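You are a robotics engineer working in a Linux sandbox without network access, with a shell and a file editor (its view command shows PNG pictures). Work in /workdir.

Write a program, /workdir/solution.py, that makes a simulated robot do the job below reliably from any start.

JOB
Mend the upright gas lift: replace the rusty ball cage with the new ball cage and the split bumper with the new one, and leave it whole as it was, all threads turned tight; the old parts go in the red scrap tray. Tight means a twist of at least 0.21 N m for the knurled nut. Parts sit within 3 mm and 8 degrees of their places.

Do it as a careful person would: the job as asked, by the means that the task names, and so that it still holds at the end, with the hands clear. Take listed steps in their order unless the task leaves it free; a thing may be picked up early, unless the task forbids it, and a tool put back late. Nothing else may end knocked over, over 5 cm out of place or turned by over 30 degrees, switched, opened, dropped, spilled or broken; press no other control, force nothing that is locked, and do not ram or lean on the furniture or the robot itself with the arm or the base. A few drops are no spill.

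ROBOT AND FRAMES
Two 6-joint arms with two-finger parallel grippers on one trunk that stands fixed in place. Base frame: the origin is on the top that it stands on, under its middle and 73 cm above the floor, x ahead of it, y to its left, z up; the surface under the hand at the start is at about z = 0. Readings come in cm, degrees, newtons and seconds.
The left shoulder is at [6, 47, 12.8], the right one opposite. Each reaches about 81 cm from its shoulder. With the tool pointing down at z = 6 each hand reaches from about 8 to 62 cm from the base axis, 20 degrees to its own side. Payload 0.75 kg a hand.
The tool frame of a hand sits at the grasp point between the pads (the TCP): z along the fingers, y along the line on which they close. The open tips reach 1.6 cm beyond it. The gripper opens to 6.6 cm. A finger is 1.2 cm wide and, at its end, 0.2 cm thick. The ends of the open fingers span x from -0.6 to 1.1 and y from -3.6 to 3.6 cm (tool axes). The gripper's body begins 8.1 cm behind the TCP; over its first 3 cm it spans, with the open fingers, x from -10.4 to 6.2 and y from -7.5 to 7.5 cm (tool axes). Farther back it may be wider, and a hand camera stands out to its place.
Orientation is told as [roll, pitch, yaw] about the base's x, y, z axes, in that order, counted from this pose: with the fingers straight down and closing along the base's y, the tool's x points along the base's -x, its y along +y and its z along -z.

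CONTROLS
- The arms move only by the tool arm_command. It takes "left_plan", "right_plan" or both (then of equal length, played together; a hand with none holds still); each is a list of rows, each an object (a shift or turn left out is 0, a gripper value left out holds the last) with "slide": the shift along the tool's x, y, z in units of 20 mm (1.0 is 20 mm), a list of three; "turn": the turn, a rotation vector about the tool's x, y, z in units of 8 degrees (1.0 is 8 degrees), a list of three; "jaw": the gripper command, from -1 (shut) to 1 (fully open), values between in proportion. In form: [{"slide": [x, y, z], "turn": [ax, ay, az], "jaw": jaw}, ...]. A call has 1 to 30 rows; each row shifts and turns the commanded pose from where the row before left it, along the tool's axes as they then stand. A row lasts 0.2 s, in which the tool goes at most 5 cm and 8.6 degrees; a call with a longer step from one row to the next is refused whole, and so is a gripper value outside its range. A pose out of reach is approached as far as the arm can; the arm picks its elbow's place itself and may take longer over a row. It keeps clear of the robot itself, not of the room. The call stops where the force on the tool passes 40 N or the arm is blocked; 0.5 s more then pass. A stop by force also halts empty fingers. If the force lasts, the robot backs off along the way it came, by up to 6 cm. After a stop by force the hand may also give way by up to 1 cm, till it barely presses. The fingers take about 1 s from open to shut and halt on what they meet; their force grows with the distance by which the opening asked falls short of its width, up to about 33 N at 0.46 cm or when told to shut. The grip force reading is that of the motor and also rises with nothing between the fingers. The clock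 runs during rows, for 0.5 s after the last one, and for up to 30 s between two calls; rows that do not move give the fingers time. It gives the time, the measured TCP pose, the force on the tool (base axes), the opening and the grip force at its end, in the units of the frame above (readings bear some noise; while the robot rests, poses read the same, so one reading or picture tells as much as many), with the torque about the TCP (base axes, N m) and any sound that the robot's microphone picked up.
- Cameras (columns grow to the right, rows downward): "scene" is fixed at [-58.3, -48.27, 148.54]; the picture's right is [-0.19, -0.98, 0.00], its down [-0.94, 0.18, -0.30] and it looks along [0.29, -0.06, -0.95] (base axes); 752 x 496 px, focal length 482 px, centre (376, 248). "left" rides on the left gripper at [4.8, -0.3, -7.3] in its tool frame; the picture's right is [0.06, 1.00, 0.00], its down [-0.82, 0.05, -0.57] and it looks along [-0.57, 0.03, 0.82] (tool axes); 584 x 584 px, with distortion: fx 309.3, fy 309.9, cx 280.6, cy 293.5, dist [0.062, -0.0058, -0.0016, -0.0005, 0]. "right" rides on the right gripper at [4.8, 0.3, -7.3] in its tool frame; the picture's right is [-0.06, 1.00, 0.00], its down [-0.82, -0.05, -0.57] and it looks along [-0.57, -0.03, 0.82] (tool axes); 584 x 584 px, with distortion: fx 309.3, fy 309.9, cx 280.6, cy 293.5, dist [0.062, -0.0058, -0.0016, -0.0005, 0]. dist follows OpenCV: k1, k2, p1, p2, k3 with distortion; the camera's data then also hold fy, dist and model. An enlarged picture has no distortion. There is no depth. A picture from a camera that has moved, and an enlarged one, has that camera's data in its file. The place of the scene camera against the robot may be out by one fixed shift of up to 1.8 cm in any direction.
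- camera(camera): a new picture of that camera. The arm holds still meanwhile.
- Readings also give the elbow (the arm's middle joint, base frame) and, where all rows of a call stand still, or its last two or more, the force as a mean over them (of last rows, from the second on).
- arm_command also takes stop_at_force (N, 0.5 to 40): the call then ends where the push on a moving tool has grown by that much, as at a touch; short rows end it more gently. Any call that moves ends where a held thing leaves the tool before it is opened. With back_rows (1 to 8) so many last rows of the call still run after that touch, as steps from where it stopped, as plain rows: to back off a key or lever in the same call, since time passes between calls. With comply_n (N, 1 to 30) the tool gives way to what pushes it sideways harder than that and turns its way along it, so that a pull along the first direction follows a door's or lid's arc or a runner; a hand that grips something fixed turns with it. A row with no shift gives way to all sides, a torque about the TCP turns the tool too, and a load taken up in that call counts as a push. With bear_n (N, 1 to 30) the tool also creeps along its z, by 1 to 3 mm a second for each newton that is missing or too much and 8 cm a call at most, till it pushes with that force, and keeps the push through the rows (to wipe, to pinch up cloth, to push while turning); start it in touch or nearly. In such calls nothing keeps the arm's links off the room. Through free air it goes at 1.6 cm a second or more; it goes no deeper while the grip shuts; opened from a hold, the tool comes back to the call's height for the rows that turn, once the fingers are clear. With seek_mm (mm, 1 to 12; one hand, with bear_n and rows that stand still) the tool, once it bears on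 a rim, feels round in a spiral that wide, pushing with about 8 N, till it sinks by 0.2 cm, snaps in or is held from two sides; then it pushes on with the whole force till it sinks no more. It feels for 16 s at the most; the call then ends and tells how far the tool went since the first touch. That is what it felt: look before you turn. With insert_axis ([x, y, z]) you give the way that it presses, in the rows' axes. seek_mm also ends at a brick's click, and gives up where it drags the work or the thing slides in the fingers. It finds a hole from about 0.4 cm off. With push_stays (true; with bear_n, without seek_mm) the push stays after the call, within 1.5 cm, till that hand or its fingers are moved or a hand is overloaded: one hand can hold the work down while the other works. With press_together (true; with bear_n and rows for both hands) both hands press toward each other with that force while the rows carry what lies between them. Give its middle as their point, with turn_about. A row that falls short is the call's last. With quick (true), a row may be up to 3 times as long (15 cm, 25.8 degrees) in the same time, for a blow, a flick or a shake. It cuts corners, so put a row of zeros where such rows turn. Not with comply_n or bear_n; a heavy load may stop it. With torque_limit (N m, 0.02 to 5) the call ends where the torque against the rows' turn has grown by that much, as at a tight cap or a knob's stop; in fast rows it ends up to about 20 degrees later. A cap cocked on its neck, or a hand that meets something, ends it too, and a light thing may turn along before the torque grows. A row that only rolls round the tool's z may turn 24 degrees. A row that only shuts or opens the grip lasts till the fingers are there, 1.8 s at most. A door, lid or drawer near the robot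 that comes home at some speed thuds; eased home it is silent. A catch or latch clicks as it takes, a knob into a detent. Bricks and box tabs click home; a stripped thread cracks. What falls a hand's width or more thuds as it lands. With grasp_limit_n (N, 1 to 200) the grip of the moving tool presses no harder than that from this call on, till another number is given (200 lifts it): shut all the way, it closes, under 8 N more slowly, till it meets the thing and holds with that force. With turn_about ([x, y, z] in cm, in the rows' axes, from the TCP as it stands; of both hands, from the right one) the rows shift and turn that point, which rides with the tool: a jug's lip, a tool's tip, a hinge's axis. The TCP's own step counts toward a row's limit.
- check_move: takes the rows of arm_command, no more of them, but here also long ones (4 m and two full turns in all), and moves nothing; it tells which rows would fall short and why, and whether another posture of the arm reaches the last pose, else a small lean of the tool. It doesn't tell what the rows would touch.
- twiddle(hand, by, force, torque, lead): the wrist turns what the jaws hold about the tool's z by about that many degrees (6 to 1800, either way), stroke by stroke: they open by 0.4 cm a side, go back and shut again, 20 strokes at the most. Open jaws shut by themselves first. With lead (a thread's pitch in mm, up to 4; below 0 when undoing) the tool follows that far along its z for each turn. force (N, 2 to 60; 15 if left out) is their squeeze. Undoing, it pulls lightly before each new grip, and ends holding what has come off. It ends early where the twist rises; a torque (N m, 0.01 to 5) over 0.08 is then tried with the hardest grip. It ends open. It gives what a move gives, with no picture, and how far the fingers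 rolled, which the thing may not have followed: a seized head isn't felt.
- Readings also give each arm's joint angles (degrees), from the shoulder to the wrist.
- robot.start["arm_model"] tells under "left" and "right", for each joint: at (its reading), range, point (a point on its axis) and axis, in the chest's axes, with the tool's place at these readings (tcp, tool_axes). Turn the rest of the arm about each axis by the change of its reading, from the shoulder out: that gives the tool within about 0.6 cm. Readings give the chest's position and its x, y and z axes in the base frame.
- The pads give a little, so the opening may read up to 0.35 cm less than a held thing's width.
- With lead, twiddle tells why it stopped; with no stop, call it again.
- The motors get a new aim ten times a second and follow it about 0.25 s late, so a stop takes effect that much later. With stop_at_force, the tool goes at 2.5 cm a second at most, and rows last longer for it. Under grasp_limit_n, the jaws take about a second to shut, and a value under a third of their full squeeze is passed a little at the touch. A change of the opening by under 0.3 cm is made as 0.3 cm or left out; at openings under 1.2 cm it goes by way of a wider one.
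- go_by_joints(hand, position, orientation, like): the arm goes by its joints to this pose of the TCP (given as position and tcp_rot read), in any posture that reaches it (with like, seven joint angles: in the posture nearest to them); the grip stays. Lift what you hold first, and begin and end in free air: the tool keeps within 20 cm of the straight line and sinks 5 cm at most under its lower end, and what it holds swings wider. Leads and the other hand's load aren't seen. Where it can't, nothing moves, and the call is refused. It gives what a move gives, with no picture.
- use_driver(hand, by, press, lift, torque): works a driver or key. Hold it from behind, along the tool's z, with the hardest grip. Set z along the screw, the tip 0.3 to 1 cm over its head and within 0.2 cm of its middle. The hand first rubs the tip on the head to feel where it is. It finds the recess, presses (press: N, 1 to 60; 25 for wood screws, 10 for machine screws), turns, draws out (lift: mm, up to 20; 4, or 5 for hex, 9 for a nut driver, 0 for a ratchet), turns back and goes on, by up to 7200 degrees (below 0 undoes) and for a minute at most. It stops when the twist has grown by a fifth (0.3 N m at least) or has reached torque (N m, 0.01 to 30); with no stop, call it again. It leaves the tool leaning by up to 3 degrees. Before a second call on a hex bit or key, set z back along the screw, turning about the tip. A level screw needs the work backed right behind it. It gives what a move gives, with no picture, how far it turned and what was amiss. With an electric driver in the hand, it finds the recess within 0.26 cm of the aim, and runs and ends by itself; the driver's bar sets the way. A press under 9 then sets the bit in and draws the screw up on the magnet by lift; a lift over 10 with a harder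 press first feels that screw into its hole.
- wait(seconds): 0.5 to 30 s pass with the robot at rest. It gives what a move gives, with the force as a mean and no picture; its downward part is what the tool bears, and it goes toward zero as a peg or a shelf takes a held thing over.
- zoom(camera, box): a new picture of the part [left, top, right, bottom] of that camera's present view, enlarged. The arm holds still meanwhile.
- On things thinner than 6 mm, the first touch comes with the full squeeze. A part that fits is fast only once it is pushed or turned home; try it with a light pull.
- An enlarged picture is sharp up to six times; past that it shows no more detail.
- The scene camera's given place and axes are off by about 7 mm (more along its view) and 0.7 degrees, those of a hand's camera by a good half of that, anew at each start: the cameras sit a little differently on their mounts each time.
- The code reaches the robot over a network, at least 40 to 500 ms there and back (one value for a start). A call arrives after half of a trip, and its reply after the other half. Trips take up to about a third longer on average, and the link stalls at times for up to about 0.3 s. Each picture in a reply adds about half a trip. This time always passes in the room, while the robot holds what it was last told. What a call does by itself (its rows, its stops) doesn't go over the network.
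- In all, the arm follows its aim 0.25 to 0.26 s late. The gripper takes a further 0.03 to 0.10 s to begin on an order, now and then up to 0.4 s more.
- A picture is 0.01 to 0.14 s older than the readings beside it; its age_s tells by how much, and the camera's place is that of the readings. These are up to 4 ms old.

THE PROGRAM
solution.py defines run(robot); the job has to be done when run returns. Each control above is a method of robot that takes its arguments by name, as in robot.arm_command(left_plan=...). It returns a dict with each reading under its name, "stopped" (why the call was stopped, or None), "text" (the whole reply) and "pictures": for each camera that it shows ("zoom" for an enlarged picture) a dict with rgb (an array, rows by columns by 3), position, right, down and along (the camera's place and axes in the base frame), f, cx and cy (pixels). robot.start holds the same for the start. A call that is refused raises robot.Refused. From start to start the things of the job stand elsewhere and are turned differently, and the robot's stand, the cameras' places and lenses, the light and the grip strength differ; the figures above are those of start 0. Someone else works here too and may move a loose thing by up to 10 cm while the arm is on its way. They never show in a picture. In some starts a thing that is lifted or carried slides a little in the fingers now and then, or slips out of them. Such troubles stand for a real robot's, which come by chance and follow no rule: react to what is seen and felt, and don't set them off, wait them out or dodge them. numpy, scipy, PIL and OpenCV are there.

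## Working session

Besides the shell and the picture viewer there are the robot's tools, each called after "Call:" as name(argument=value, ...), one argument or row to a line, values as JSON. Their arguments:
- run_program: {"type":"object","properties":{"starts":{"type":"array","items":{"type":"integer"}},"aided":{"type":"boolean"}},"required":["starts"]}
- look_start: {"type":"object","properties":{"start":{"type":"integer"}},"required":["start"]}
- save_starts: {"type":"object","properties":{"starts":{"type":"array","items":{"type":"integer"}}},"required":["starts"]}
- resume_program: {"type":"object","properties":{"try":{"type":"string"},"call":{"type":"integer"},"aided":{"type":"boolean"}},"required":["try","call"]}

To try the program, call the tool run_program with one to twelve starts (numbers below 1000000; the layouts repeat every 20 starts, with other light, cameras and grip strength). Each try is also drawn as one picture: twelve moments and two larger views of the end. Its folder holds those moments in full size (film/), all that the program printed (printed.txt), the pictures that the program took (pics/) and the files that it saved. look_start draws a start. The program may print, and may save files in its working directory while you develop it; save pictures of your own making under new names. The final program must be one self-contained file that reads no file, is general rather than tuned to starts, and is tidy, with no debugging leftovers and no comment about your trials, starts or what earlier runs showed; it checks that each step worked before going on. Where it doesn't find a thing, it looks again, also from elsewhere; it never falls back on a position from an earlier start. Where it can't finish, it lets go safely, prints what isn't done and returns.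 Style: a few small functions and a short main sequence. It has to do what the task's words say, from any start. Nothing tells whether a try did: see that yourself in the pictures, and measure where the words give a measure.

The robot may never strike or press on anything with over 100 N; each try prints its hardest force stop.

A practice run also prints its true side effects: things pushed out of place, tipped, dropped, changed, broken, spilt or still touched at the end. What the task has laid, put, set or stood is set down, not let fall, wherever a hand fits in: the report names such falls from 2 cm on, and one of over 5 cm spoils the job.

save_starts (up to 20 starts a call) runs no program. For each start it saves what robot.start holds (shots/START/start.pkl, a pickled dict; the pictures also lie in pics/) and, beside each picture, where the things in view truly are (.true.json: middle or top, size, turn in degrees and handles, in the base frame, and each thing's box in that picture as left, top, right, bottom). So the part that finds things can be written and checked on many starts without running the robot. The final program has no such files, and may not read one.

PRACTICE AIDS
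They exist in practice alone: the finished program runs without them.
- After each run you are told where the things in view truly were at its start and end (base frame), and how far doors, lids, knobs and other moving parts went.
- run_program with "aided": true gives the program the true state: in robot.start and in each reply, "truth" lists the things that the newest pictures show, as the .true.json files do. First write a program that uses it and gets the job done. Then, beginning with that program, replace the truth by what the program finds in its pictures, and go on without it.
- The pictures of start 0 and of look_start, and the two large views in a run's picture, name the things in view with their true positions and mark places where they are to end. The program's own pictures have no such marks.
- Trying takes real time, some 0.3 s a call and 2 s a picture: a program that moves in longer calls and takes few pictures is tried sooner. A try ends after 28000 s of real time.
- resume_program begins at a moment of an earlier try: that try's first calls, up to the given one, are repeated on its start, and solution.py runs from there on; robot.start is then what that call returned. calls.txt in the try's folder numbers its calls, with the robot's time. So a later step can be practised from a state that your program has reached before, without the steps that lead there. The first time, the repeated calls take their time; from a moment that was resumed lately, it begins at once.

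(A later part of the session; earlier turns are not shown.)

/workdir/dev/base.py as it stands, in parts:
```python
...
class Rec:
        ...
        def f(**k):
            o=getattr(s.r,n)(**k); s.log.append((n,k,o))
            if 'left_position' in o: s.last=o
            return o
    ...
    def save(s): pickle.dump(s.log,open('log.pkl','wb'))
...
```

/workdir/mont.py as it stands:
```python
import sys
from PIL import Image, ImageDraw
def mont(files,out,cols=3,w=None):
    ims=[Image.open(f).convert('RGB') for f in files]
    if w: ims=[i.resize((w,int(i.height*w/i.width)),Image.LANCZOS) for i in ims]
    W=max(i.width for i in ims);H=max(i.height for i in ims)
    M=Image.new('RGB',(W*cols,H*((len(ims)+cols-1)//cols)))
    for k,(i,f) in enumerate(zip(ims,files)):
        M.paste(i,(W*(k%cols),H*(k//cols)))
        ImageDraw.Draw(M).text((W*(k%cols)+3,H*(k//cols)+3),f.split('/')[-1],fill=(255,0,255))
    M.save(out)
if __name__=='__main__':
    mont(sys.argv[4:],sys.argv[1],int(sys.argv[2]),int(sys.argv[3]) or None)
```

View /workdir/m.png

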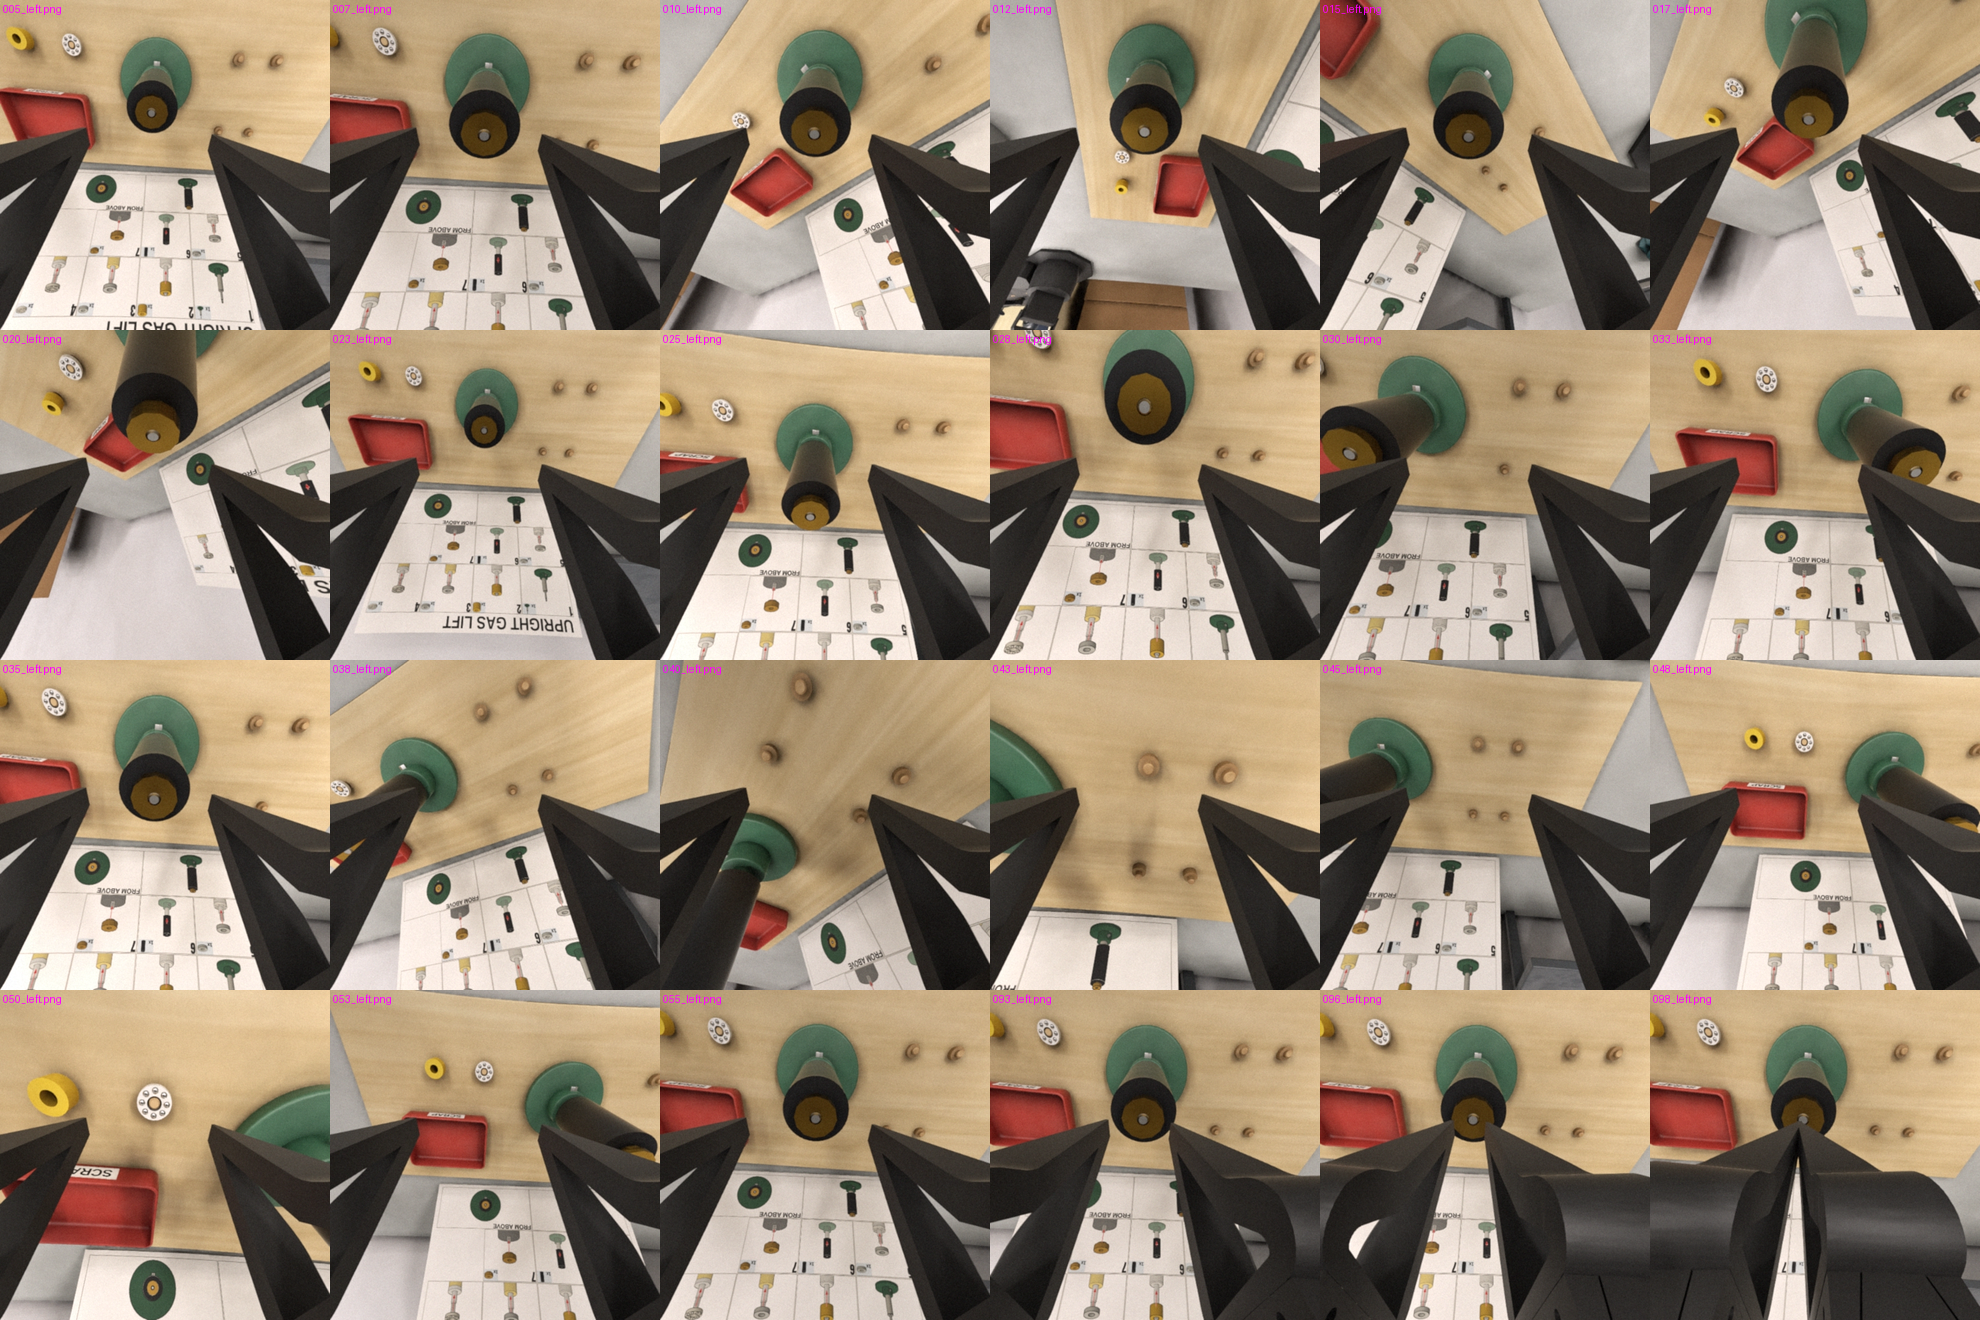

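```bash
cd /workdir; cat > dev/kin.py <<'EOF'
import numpy as np, pickle
from scipy.spatial.transform import Rotation as Rot
np.set_printoptions(precision=2,suppress=True,linewidth=200)
R0=np.diag([-1.,1,-1])
def rot(rpy): return Rot.from_euler('xyz',rpy,degrees=True).as_matrix()@R0
J6=[0,1,3,4,5,6]
class Kin:
    def __init__(s,start,h):
        m=start['arm_model'][h]
        s.at=np.array(m['at'])[J6]; s.pt=np.array(m['point'])[J6]+start['chest position']; s.ax=np.array(m['axis'])[J6]
        s.ax/=np.linalg.norm(s.ax,axis=1)[:,None]
        s.p=np.array(m['tcp'])+start['chest position']; s.R=Rot.from_matrix(np.array(m['tool_axes']).T).as_matrix()
    def fk(s,q):
        R=np.eye(3);t=np.zeros(3);ax=[];pt=[]
        for a,c,d in zip(s.ax,s.pt,q-s.at):
            ax.append(R@a);pt.append(R@c+t)
            Q=Rot.from_rotvec(a*d,degrees=True).as_matrix()
            t=t+R@(c-Q@c);R=R@Q
        p=R@s.p+t;ax=np.array(ax)
        J=np.vstack([np.radians(np.cross(ax,p-np.array(pt))).T,ax.T])
        return p,R@s.R,J
    def ik(s,p,R,q):
        q=np.array(q,float)
        for _ in range(30):
            a,B,J=s.fk(q)
            e=np.r_[p-a,Rot.from_matrix(R@B.T).as_rotvec(degrees=True)]
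            d=np.linalg.solve(J,e); q+=d*min(1,20/max(1e-9,abs(d).max()))
            if abs(e).max()<1e-5: break
        return q
def replay(log,h='left'):
    st=log[0][2];pc=np.array(st[h+'_position']);Rc=rot(st[h+'_tcp_rot'])
    for n,k,o in log[1:]:
        if n=='arm_command' and h+'_plan' in k:
            for r in k[h+'_plan']:
                pc=pc+Rc@np.array(r.get('slide',[0,0,0]))*2; Rc=Rc@Rot.from_rotvec(np.array(r.get('turn',[0,0,0]))*8,degrees=True).as_matrix()
            yield pc,Rc,o
if __name__=='__main__':
  import sys
  for run in sys.argv[1:]:
    log=pickle.load(open(run+'/log.pkl','rb'));st=log[0][2];K=Kin(st,'left')
    qp=K.at;qcp=K.at
    for i,(pc,Rc,o) in enumerate(replay(log)):
        qr=np.array(o['left_joint angles'])[J6]
        q=K.ik(np.array(o['left_position']),rot(o['left_tcp_rot']),qr);qc=K.ik(pc,Rc,qr)
        if i<32: print('dq',np.round(q-qp,1),'cmd-q',qc-q,'ik-read',np.round(q-qr,1))
        qp=q
EOF
python3 dev/kin.py runs/004_start8 runs/004_start0 | sed 's/  */ /g'
```

```text
dq [-0. 0. -3.4 -0. 2.8 -0. ] cmd-q [ 0. -0.13 -0.32 0.07 -0.12 0.22] ik-read [-0.1 0. 0. -0. -0. -0. ]
dq [ 14.7 10.9 -13.1 -0.1 1.7 14.5] cmd-q [ 0.01 0.47 -0.47 0.21 -0.1 0.46] ik-read [-0. -0. 0. 0. -0.1 -0. ]
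dq [ 0. -0.2 11.2 -0.1 -10.4 0. ] cmd-q [-0. -0.91 0.23 0.26 -0.01 0.41] ik-read [-0. -0. 0.1 -0. -0. 0. ]
dq [ 0. -0.1 0.1 -0.1 0.1 -44.4] cmd-q [ 0. -0.82 0.14 0.29 -0.07 -0.18] ik-read [-0. 0. -0.1 0. -0.1 -0.1]
dq [ 0. 0. -0. -0. 0.2 -44.5] cmd-q [-0. -0.85 0.17 0.28 -0.23 -0.69] ik-read [-0. 0.1 -0.1 -0. 0. 0. ]
dq [ 0. -0.1 0.1 0.2 -0. 133.7] cmd-q [-0.03 -0.81 0.16 0.18 -0.28 0.58] ik-read [ 0. -0. -0. -0. -0. -0.1]
dq [ 0.8 -10. 14. -1.2 -19. -93.4] cmd-q [-0.3 -0.94 0.5 0.33 -0.39 -0.38] ik-read [-0. 0.1 -0.1 0. -0. -0.1]
dq [ 0.2 -8.9 13.8 -1.6 -19.9 1.2] cmd-q [ 0.15 -0.78 0.34 0.27 -0.28 -0.13] ik-read [-0.1 0. -0. 0.1 -0. -0.1]
dq [ -0.5 23.8 -55.9 2.6 61.3 47.5] cmd-q [-0.44 0.33 -0.25 0.47 -0.14 0.27] ik-read [ 0. 0. -0. -0. -0. -0.]
dq [ 4.8 -9.8 34.7 0. -24.4 5.3] cmd-q [ 0.14 -0.89 0.29 0.45 0.06 0.35] ik-read [-0. -0.1 0.1 -0. -0.1 -0.1]
dq [ -8.7 8.6 -12.7 0.1 3.6 -8.5] cmd-q [-0.2 0.15 -0.24 0.35 -0.01 -0.27] ik-read [-0.1 0. 0. -0. -0.1 -0. ]
dq [ -3.9 -15.6 21. 0.1 -5.1 -4. ] cmd-q [-0.37 -0.84 0.45 0.28 -0.04 -0.37] ik-read [-0.1 0.1 -0.1 -0. 0.1 -0. ]
dq [ 13.1 26. -36.8 -0. 10.7 12.8] cmd-q [ 0.14 0.46 -0.94 0.3 0.19 0.4 ] ik-read [-0. 0.1 -0.1 0. 0.1 -0. ]
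dq [ -5.3 -14.1 22.3 -0. -7.7 -5.1] cmd-q [-0.27 -0.79 -0.16 0.31 0.19 -0.25] ik-read [-0.1 0.1 -0. 0. 0.1 -0.1]
dq [-14. -18.5 21.8 0.2 -3.8 -43.8] cmd-q [-0.43 -0.57 0.26 0.06 0.1 -0.63] ik-read [ 0. 0.1 -0. -0.1 -0.1 -0. ]
dq [ -4.5 -0.1 20.4 0.1 -21.3 -34.6] cmd-q [-0.43 0.36 0.53 -0.02 -0.14 -0.52] ik-read [-0. 0. 0. 0. -0.1 0. ]
dq [ 7.8 2.1 6.3 0.2 -8.6 67.3] cmd-q [ 0.61 0.38 0.45 -0.13 0.08 0.98] ik-read [-0.1 0.1 -0. -0. -0.1 0. ]
dq [ 0.2 -7. -22.4 -0. 31.1 0.4] cmd-q [ 0.38 -0.4 -1.03 -0.12 0.72 0.58] ik-read [-0. 0. 0.1 -0.1 -0.1 0. ]
dq [ 22.2 48.4 -68.5 -0.3 19.6 22. ] cmd-q [ 0.08 0.16 -0.52 0.23 0.12 0.46] ik-read [-0.1 -0.1 0.2 0. -0.1 -0.1]
dq [ -0. -3. 35. 0.1 -32.6 -0. ] cmd-q [ 0.1 0.3 0.54 0.15 -0.44 0.47] ik-read [-0.1 0. 0. 0.1 -0. -0.1]
dq [ 0. 3.4 -36.1 -0.1 33.4 0. ] cmd-q [ 0.08 -0.2 0.59 0.23 -0.62 0.46] ik-read [-0.1 -0. 0.1 0. -0.1 -0.1]
dq [-12. -24.6 40.2 0. -15.1 -11.5] cmd-q [-0.03 -1.17 0.97 0.18 -0.54 -0.11] ik-read [-0. -0. -0.1 -0. 0.1 -0.1]
dq [-0. 0. -0. -0. 0. -0.1] cmd-q [-0.08 -1.14 0.92 0.18 -0.52 -0.06] ik-read [-0. 0. -0.1 -0. 0.1 -0.1]
dq [ 0. 0. -0. -0. 0. 0.] cmd-q [-0.14 -1.07 0.84 0.18 -0.5 -0.12] ik-read [-0. 0. -0.1 -0. 0.1 0. ]
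dq [0. 0. 0. 0. 0. 0.] cmd-q [-0.19 -1.01 0.75 0.18 -0.48 -0.17] ik-read [-0. 0. -0.1 -0. 0.1 0. ]
dq [-0. -0. 0.1 0. -0.2 -0.1] cmd-q [-0.22 -0.91 0.6 0.14 -0.22 -0.11] ik-read [-0. -0. -0.1 -0. 0. 0. ]
dq [ 0. 0. -0.1 -0.1 0.1 0. ] cmd-q [-0.18 -1.01 0.75 0.2 -0.34 -0.06] ik-read [-0. 0. -0.1 -0.1 0. 0. ]
dq [-0.1 -0. 0.2 0.1 -0.1 -0. ] cmd-q [-0.08 -1.04 0.61 0.12 -0.23 0.04] ik-read [-0.1 0.1 0. 0. 0. -0. ]
dq [ 0. -0. 0. 0. -0. 0.] cmd-q [-0.02 -1.1 0.65 0.12 -0.22 0.09] ik-read [-0.1 0.1 -0.1 0. -0. -0. ]
dq [ 0. 0. -0.1 -0.1 0.1 0. ] cmd-q [ 0.02 -1.2 0.8 0.18 -0.34 0.13] ik-read [-0. 0.1 -0.1 -0. 0.1 -0. ]
dq [ 0. -0. 0. 0. -0. 0.] cmd-q [-0.22 -0.94 0.43 0.18 -0.24 -0.1 ] ik-read [-0. 0.1 -0.1 -0. 0.1 0. ]
dq [-0. -0. -0. -0. 0. -0.] cmd-q [ 0.01 -1.17 0.8 0.18 -0.37 0.13] ik-read [-0. 0.1 -0.1 -0. 0.1 -0. ]
dq [ 0. 0. -3.5 -0.1 2.6 0. ] cmd-q [-0.01 -0.05 -0.43 0.04 0.12 0.2 ] ik-read [-0. -0. -0. -0. 0. 0.]
dq [ 7.2 13.9 -19.1 -0.2 4.9 6.9] cmd-q [-0.1 0.47 -0.76 0.2 0.18 0.36] ik-read [-0. 0. 0.1 -0.1 0. -0. ]
dq [ -0.1 -1.5 13.4 0.1 -11.3 0.1] cmd-q [-0.04 -0.95 0.22 0.13 -0.02 0.27] ik-read [ 0. -0. 0. 0. -0. -0.]
dq [ 0. -0.1 0.2 0.1 0.4 -44. ] cmd-q [-0.07 -0.81 0.01 0.05 -0.34 -0.76] ik-read [ 0. -0.1 0. 0.1 -0.1 0.1]
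dq [ -0. -0. -0.2 -0. 0.1 -45.2] cmd-q [-0.04 -0.78 0.19 0.06 -0.43 -0.54] ik-read [ 0. -0.1 0.1 0. -0.1 -0. ]
dq [ 0. 0.1 0.1 0. -0.4 134.3] cmd-q [-0.08 -0.9 0.13 0.13 -0.08 0.13] ik-read [ 0.1 0.1 -0.2 -0.1 0.1 0. ]
dq [ 1.2 -11.1 16.9 -2.2 -20.8 -93.1] cmd-q [-0.38 -0.85 0.33 0.16 -0.11 -0.62] ik-read [-0. 0. 0. -0. -0. 0.]
dq [ 0.4 -9.3 15.5 -3.5 -20.9 2. ] cmd-q [ 0.31 -0.54 -0.03 0.25 -0.08 0.17] ik-read [-0. -0. -0. -0.1 -0. 0.1]
dq [ -1.3 31.1 -72.9 5.4 69.6 45.8] cmd-q [-0.38 3.13 -5.12 0.46 3.08 0.4 ] ik-read [-0. -0.1 0.2 -0. -0.1 0.1]
dq [ 4.4 -16.2 48.1 0.3 -30.4 5.1] cmd-q [ 0.25 -0.43 0.05 0.1 -0.02 0.36] ik-read [-0. -0. 0. -0.1 -0.1 -0.1]
dq [ -8.3 9.4 -14.9 0. 5. -8. ] cmd-q [-0.08 0.18 -0.25 0.08 0.13 -0.26] ik-read [-0. -0. 0. -0. -0. 0.]
dq [ -3. -17.7 26.7 0.1 -8.5 -3.2] cmd-q [ 0.11 -0.78 0. 0.02 0.28 0.11] ik-read [ 0. -0. 0. 0. -0. -0.]
dq [ 10.7 37.9 -63.6 -0. 24.5 10.6] cmd-q [ 0.64 -1.66 4.5 0.07 -2.13 0.77] ik-read [ 0. -0.1 0.1 -0. -0. -0. ]
dq [ -3.9 -23.8 44.7 0. -18.4 -3.8] cmd-q [-0.28 -1.23 -0.35 0.05 -0.17 -0.27] ik-read [-0. -0. -0. -0. 0. -0.]
dq [-11.4 -21.7 27.6 0.2 -7.5 -41.5] cmd-q [-0.49 -0.44 0.17 -0.15 0.1 -0.39] ik-read [-0. -0. 0. -0. -0.1 -0.1]
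dq [ -3.8 -0.5 20.8 0.1 -21. -33.7] cmd-q [-0.29 0.1 0.8 -0.3 -0.36 -0.28] ik-read [ 0. -0.1 -0. -0. -0. -0. ]
dq [ 7.5 2.5 5.6 -0.2 -8.4 67.7] cmd-q [ 0.27 0.38 0.2 -0. 0.2 0.08] ik-read [-0. -0. 0.1 0. -0. 0. ]
dq [ 0.1 -6.6 -22. 0. 30.3 0.2] cmd-q [ 0.13 -0.31 -1.21 -0.01 0.6 -0.06] ik-read [ 0. 0.1 -0. 0. -0. 0.1]
dq [ 16.1 50.3 -78.8 -0.2 27.5 15.6] cmd-q [ 1.69 2.02 -0.25 0.2 -1.69 1.98] ik-read [ 0. -0.1 0.2 0. -0. -0. ]
dq [ 0.4 -8.8 47.3 -0.1 -38.7 0.5] cmd-q [ 1.26 8.73 -14.82 0.29 6.43 1.42] ik-read [ 0. 0. -0.1 -0. 0. 0. ]
dq [ -0.1 9.1 -47.4 0. 38.4 0. ] cmd-q [ 1.4 2.11 -0.87 0.26 -1.03 1.42] ik-read [ 0. -0.4 0.9 -0. -0.4 0.1]
dq [-11.6 -31.6 55. 0.1 -22.3 -11.4] cmd-q [ 2.6 6.38 -10.97 0.14 3.7 2.42] ik-read [-0. 0. -0.1 0. 0.1 0. ]
dq [ 0. -0.1 0. -0. -0. -0.1] cmd-q [ 2.53 6.55 -11.08 0.16 3.79 2.44] ik-read [-0. 0.1 -0. -0. 0. 0. ]
dq [ 0. -0. 0. -0. -0. -0.1] cmd-q [ 2.47 6.64 -11.22 0.16 3.83 2.49] ik-read [ 0. 0.1 0. -0. 0. -0.1]
dq [-0. 0. -0. -0. 0. -0.] cmd-q [ 2.42 6.71 -11.32 0.16 3.87 2.43] ik-read [ 0. 0.1 0. -0. 0. 0. ]
dq [-0.1 0. -0.1 -0. 0.3 -0.1] cmd-q [ 2.47 6.77 -11.33 0.2 3.59 2.5 ] ik-read [-0. 0.1 -0.1 -0.1 0. -0.1]
dq [0. 0. 0. 0. 0. 0.] cmd-q [ 2.53 6.71 -11.23 0.2 3.55 2.55] ik-read [-0. 0.1 -0.1 -0.1 0. -0.1]
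dq [-0. -0.1 0. 0.1 -0. -0. ] cmd-q [ 2.61 6.7 -11.15 0.14 3.57 2.63] ik-read [-0. 0. 0. -0. -0. -0.1]
dq [0. 0. 0. 0. 0. 0.] cmd-q [ 2.66 6.63 -11.05 0.14 3.53 2.68] ik-read [-0. 0. 0. -0. -0. -0.1]
dq [ 0. -0. 0. 0. 0. 0.] cmd-q [ 2.69 6.59 -10.96 0.14 3.49 2.71] ik-read [-0. -0. 0.1 -0. -0.1 0. ]
dq [ 0. 0.1 -0.2 0. 0.1 0. ] cmd-q [ 2.47 6.8 -11.21 0.14 3.53 2.49] ik-read [-0. -0.1 0.1 -0. -0. -0.1]
dq [ 0. -0. 0. -0. -0. -0.] cmd-q [ 2.69 6.53 -10.8 0.14 3.39 2.71] ik-read [-0. 0. -0. -0. -0. 0.]
```

```bash
cd /workdir; cat > dev/vis0.py <<'EOF'
import numpy as np, cv2, pickle, json
from scipy.spatial.transform import Rotation as Rot
from scipy.ndimage import map_coordinates
np.set_printoptions(precision=2,suppress=True,linewidth=200)
class View:
    def __init__(s,pic):
        s.rgb=pic['rgb']; s.C=np.array(pic['position'],float)
        s.R=Rot.from_matrix(np.array([pic['right'],pic['down'],pic['along']]).T).as_matrix()
        s.f=np.array([pic['f'],pic.get('fy',pic['f'])]); s.c=np.array([pic['cx'],pic['cy']])-.5; s.k=np.array(pic.get('dist',np.zeros(5)))
        s.img=cv2.GaussianBlur(np.sqrt(s.rgb.astype(np.float32)/255),(0,0),.7)
    def proj(s,X):
        c=(X-s.C)@s.R; x,y=c[...,0]/c[...,2],c[...,1]/c[...,2]; r=x*x+y*y; k=s.k; g=1+r*(k[0]+r*(k[1]+r*k[4]))
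        return np.stack([x*g+2*k[2]*x*y+k[3]*(r+2*x*x),y*g+k[2]*(r+2*y*y)+2*k[3]*x*y],-1)*s.f+s.c
    def ray(s,uv):
        K=np.array([[s.f[0],0,s.c[0]],[0,s.f[1],s.c[1]],[0,0,1]])
        n=cv2.undistortPoints(np.array(uv,float).reshape(-1,1,2),K,s.k)[:,0]
        return np.c_[n,np.ones(len(n))]@s.R.T
    def plane(s,uv,z):
        d=s.ray(uv); return s.C+d*((z-s.C[2])/d[:,2])[:,None]
def outline(cyls,eye,n=90):
    """cyls: (r,z0,z1,fillet,flags). eye in model frame. returns points, tangents, ids"""
    a=np.linspace(0,2*np.pi,n,endpoint=False); er=np.c_[np.cos(a),np.sin(a),0*a]; et=np.c_[-np.sin(a),np.cos(a),0*a]; ez=np.array([0,0,1.])
    P=[];T=[];I=[]
    for i,(r,z0,z1,fil,fl) in enumerate(cyls):
        front=er@eye>r
        for z,sg,keep,tag in ((z1,1,(~front if 't' in fl else front&False)|(front if 'T' in fl else front&False),0),(z0,-1,front if 'b' in fl else front&False,1)):
            c=er*(r-fil)+ez*(z-sg*fil); d=eye-c
            A,B=(d*er).sum(1),d[:,2]
            th=np.arctan2(B,A)-np.pi/2 if eye[2]>z else np.arctan2(B,A)+np.pi/2
            th=np.where(front&(sg>0),np.pi/4,np.clip(sg*th,0,np.pi/2)*sg)
            P.append((c+fil*(er*np.cos(th)[:,None]+ez*np.sin(th)[:,None]))[keep]);T.append(et[keep]);I+=[i*3+tag]*keep.sum()
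        d=np.hypot(*eye[:2])
        if 's' in fl and d>r:
            for sg in(1,-1):
                b=np.arctan2(eye[1],eye[0])+sg*np.arccos(r/d); zs=np.linspace(z0+fil+.1,z1-fil-.1,max(2,int((z1-z0)*3)))
                P.append(np.c_[zs*0+r*np.cos(b),zs*0+r*np.sin(b),zs]);T.append(np.tile(ez,(len(zs),1)));I+=[i*3+2]*len(zs)
    P=np.vstack(P);T=np.vstack(T);I=np.array(I)
    vis=np.ones(len(P),bool)
    for i,c in enumerate(cyls): vis&=(I//3==i)|~hidden(P,eye,c[0]*1.03+.02,c[1],c[2])
    return P[vis],T[vis],I[vis]
def hidden(P,eye,r,z0,z1):
    d=eye-P; t0=(z0+.02-P[:,2])/d[:,2];t1=(z1-P[:,2])/d[:,2]
    lo=np.maximum(np.minimum(t0,t1),1e-3);hi=np.minimum(np.maximum(t0,t1),1)
    t=np.clip(-(P[:,:2]*d[:,:2]).sum(1)/(d[:,:2]**2).sum(1),lo,hi)
    return (hi>lo)&(np.linalg.norm(P[:,:2]+t[:,None]*d[:,:2],axis=1)<r)
def search(v,uv,nrm,w,mask=None):
    s=np.arange(-w-1,w+1.01,.5); q=uv[:,None]+nrm[:,None]*s[None,:,None]
    im=cv2.remap(v.img,q[...,0].astype(np.float32),q[...,1].astype(np.float32),cv2.INTER_LINEAR)
    g=np.linalg.norm(im[:,2:]-im[:,:-2],axis=2); s=s[1:-1]
    sc=g*np.exp(-.5*(s/w)**2); pk=(g[:,1:-1]>=g[:,2:])&(g[:,1:-1]>=g[:,:-2])
    k=np.argmax(sc[:,1:-1]*pk,1)+1; i=np.arange(len(k))
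    a,b,c=g[i,k-1],g[i,k],g[i,k+1]
    off=s[k]+.5*np.clip(.5*(a-c)/np.minimum(a-2*b+c,-1e-9),-.5,.5)
    H,W=v.img.shape[:2]
    ok=(q[...,0].min(1)>0)&(q[...,0].max(1)<W-1)&(q[...,1].min(1)>0)&(q[...,1].max(1)<H-1)&(b>.012)&pk.any(1)
    if mask is not None: ok&=cv2.remap(mask,q[...,0].astype(np.float32),q[...,1].astype(np.float32),cv2.INTER_NEAREST).max(1)==0
    return off,b,ok
def fitcam(v,things,ws=(12,8,5,3,2,2),sig=(5,5,5,2,2,2),mask=None):
    """adjust the camera pose so that things [(xy,cyls)] match"""
    x=np.zeros(6);C0,R0=v.C.copy(),v.R.copy();sig=np.array(sig,float)
    def setp(x): v.C=C0+x[3:];v.R=Rot.from_rotvec(x[:3],degrees=True).as_matrix()@R0
    for w in ws:
        P=[];T=[];I=[]
        for j,(xy,cy) in enumerate(things):
            o=np.r_[xy,0];p,t,i=outline(cy,v.C-o);P.append(p+o);T.append(t);I.append(i+100*j)
        P=np.vstack(P);T=np.vstack(T);I=np.concatenate(I)
        k=((P-v.C)@v.R[:,2])>.55*np.linalg.norm(P-v.C,axis=1);P,T,I=P[k],T[k],I[k]
        uv=v.proj(P);t=v.proj(P+.01*T)-uv;t/=np.linalg.norm(t,axis=1)[:,None];n=np.c_[t[:,1],-t[:,0]]
        off,g,ok=search(v,uv,n,w,mask)
        tgt=uv+n*off[:,None]
        for _ in range(4):
            r=((v.proj(P)-tgt)*n).sum(1);J=[]
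            for d in np.eye(6)*1e-3:
                setp(x+d);J.append((((v.proj(P)-tgt)*n).sum(1)-r)/1e-3)
            J=np.array(J).T;W=ok*np.minimum(g/.05,1)/(1+(r/(.25*w))**2)**2
            x=x-np.linalg.solve(J.T@(W[:,None]*J)+np.diag(1/sig**2),J.T@(W*r)+x/sig**2);setp(x)
    return x,dict(P=P,uv=v.proj(P),r=((v.proj(P)-tgt)*n).sum(1),ok=ok,I=I,tgt=tgt,n=n,T=T)
def draw(v,info,sc=2):
    im=cv2.resize(v.rgb,None,fx=sc,fy=sc,interpolation=cv2.INTER_CUBIC)
    for u,r,ok in zip(info['uv'],info['r'],info['ok']):
        cv2.circle(im,(int(round((u[0]+.5)*sc-.5)),int(round((u[1]+.5)*sc-.5))),1,(0,255,0) if ok and abs(r)<.7 else (255,0,0) if ok else (0,0,255),-1)
    return im
EOF
cat > dev/a2.py <<'EOF'
import sys; sys.path.insert(0,'dev')
from vis0 import *
from PIL import Image
# side view profile: silhouettes in cm
def load(f):
    p=json.load(open(f+'.json'));p['rgb']=np.array(Image.open(f+'.png').convert('RGB'));return p
cy=[(6,1.3,2.7,.2,'tbs'),(2.6,2.5,6,.2,'tTs'),(1.4,6,7.2,0,'s'),(2.5,7.2,18,0,'tTbs')]
v=View(load('runs/002_start8/pics/001_zoom'))
x,info=fitcam(v,[((30.5,14),[cy[3]])],ws=(25,15,8,4,2,2),sig=(.01,.01,.01,1,1,1));print(x)
for n in ('002','003','004','005'):
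    v=View(load(f'runs/002_start8/pics/{n}_zoom'));v.C+=x[3:]
    im=v.rgb.copy();im=cv2.resize(im,None,fx=1.5,fy=1.5,interpolation=cv2.INTER_CUBIC)
    def D(xy,cy):
        o=np.r_[xy,0];p,t,i=outline(cy,v.C-o,120)
        for u in v.proj(p+o): cv2.circle(im,(int((u[0]+.5)*1.5),int((u[1]+.5)*1.5)),1,(0,255,255),-1)
    D((30.5,14),cy+[(1.5,18.4,19.3,0,'tTbs'),(.9,18,18.4,0,'bs')])
    D((26.5,1),[(.8,1.2,2,0,'bs'),(1.3,2,2.7,0,'tTbs')]);D((26.5,-6),[(.8,1.2,2,0,'bs'),(1.25,2,3.8,0,'tTbs')])
    for xy in ((26.5,27),(26.5,33),(37.5,28),(37.5,34)): D(xy,[(.8,1.2,2,0,'tTbs'),(.4,2,2.7,0,'tTs')])
    Image.fromarray(im).save(f't{n}.png')
    if n=='005':
        print(v.plane([(283,170),(215,215),(574,173),(532,222)],2.7))
EOF
python3 dev/a2.py; python3 mont.py m.png 2 0 t002.png t003.png t004.png t005.png
```

```text
[ 0.   -0.    0.   -0.16  1.14 -1.03]
[[35.73 26.94  2.7 ]
 [35.8  32.94  2.7 ]
 [23.94 26.56  2.7 ]
 [23.91 32.96  2.7 ]]
```

View /workdir/m.png

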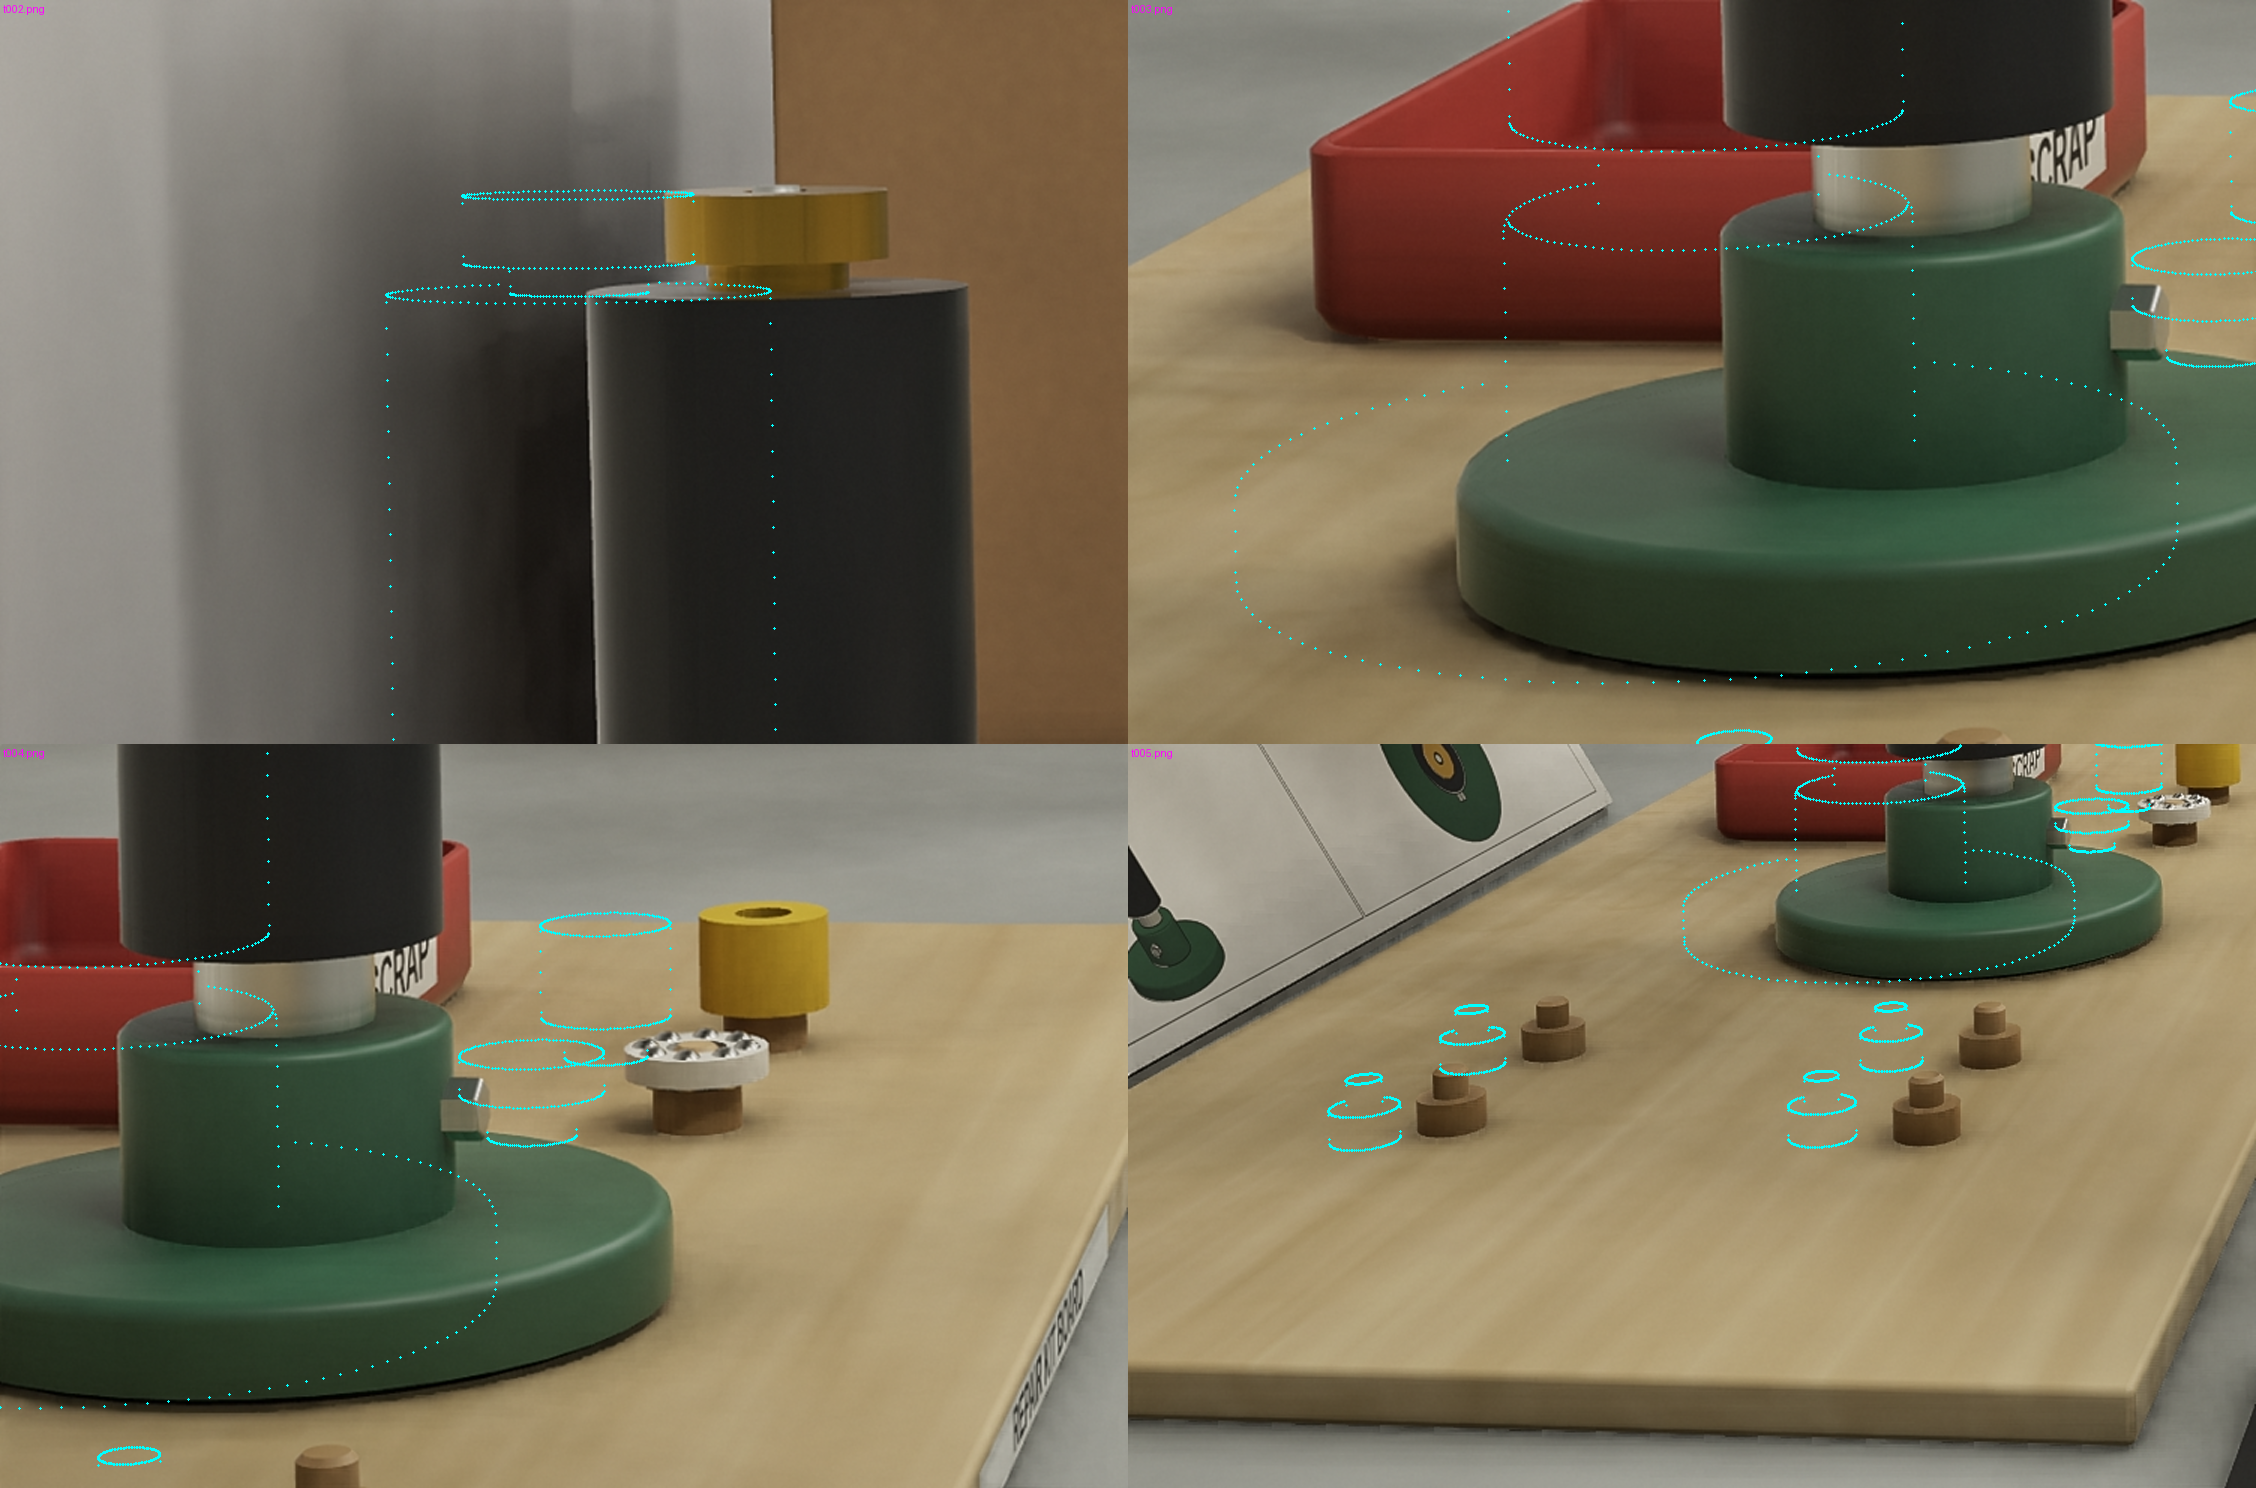

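```bash
cd /workdir; cat > dev/a2.py <<'EOF'
import sys; sys.path.insert(0,'dev')
from vis0 import *
from PIL import Image
def load(f):
    p=json.load(open(f+'.json'));p['rgb']=np.array(Image.open(f+'.png').convert('RGB'));return p
cy=[(6,1.3,2.8,.2,'tbs'),(2.6,2.5,6,.2,'tTs'),(1.4,6,7.2,0,'s'),(2.5,7.2,18,0,'tTbs')]
v=View(load('runs/002_start8/pics/001_zoom'));C0=v.C.copy();R0=v.R.copy()
v.C+=[2.5,1.1,-.9]
x,info=fitcam(v,[((30.5,14),cy+[(1.5,18.4,19.3,0,'tTbs')]),((26.5,1),[(1.3,2,2.6,0,'tbs')]),((26.5,-6),[(1.25,2,3.8,0,'tTbs')])],ws=(15,8,4,2,2,2),sig=(1,1,1,2,2,2));print(x)
C,R=v.C,v.R
for n in ('002','003','004','005'):
    v=View(load(f'runs/002_start8/pics/{n}_zoom'));v.C=C;v.R=R
    im=v.rgb.copy();im=cv2.resize(im,None,fx=1.3,fy=1.3,interpolation=cv2.INTER_CUBIC)
    def D(xy,cy):
        o=np.r_[xy,0];p,t,i=outline(cy,v.C-o,60)
        for u in v.proj(p+o): cv2.circle(im,(int((u[0]+.5)*1.3),int((u[1]+.5)*1.3)),1,(0,255,255),-1)
    D((30.5,14),cy+[(1.5,18.4,19.3,0,'tTbs'),(.9,18,18.4,0,'bs')])
    D((26.5,1),[(.8,1.2,2,0,'bs'),(1.3,2,2.6,0,'tTbs')]);D((26.5,-6),[(.8,1.2,2,0,'bs'),(1.25,2,3.8,0,'tTbs')])
    for xy in ((26.5,27),(26.5,33),(38.5,27),(38.5,33)): D(xy,[(.8,1.2,2,0,'tTbs'),(.4,2,2.7,0,'tTs')])
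    Image.fromarray(im).save(f't{n}.png')
    if n=='005':
        print(v.plane([(283,170),(215,215),(574,173),(532,222)],2.7))
EOF
python3 dev/a2.py; python3 mont.py m.png 2 0 t002.png t003.png t004.png t005.png
```

```text
[-0.46 -0.82 -0.55  0.61  0.72 -1.1 ]
[[38.6  27.21  2.7 ]
 [38.66 33.36  2.7 ]
 [26.67 27.55  2.7 ]
 [26.65 34.05  2.7 ]]
```

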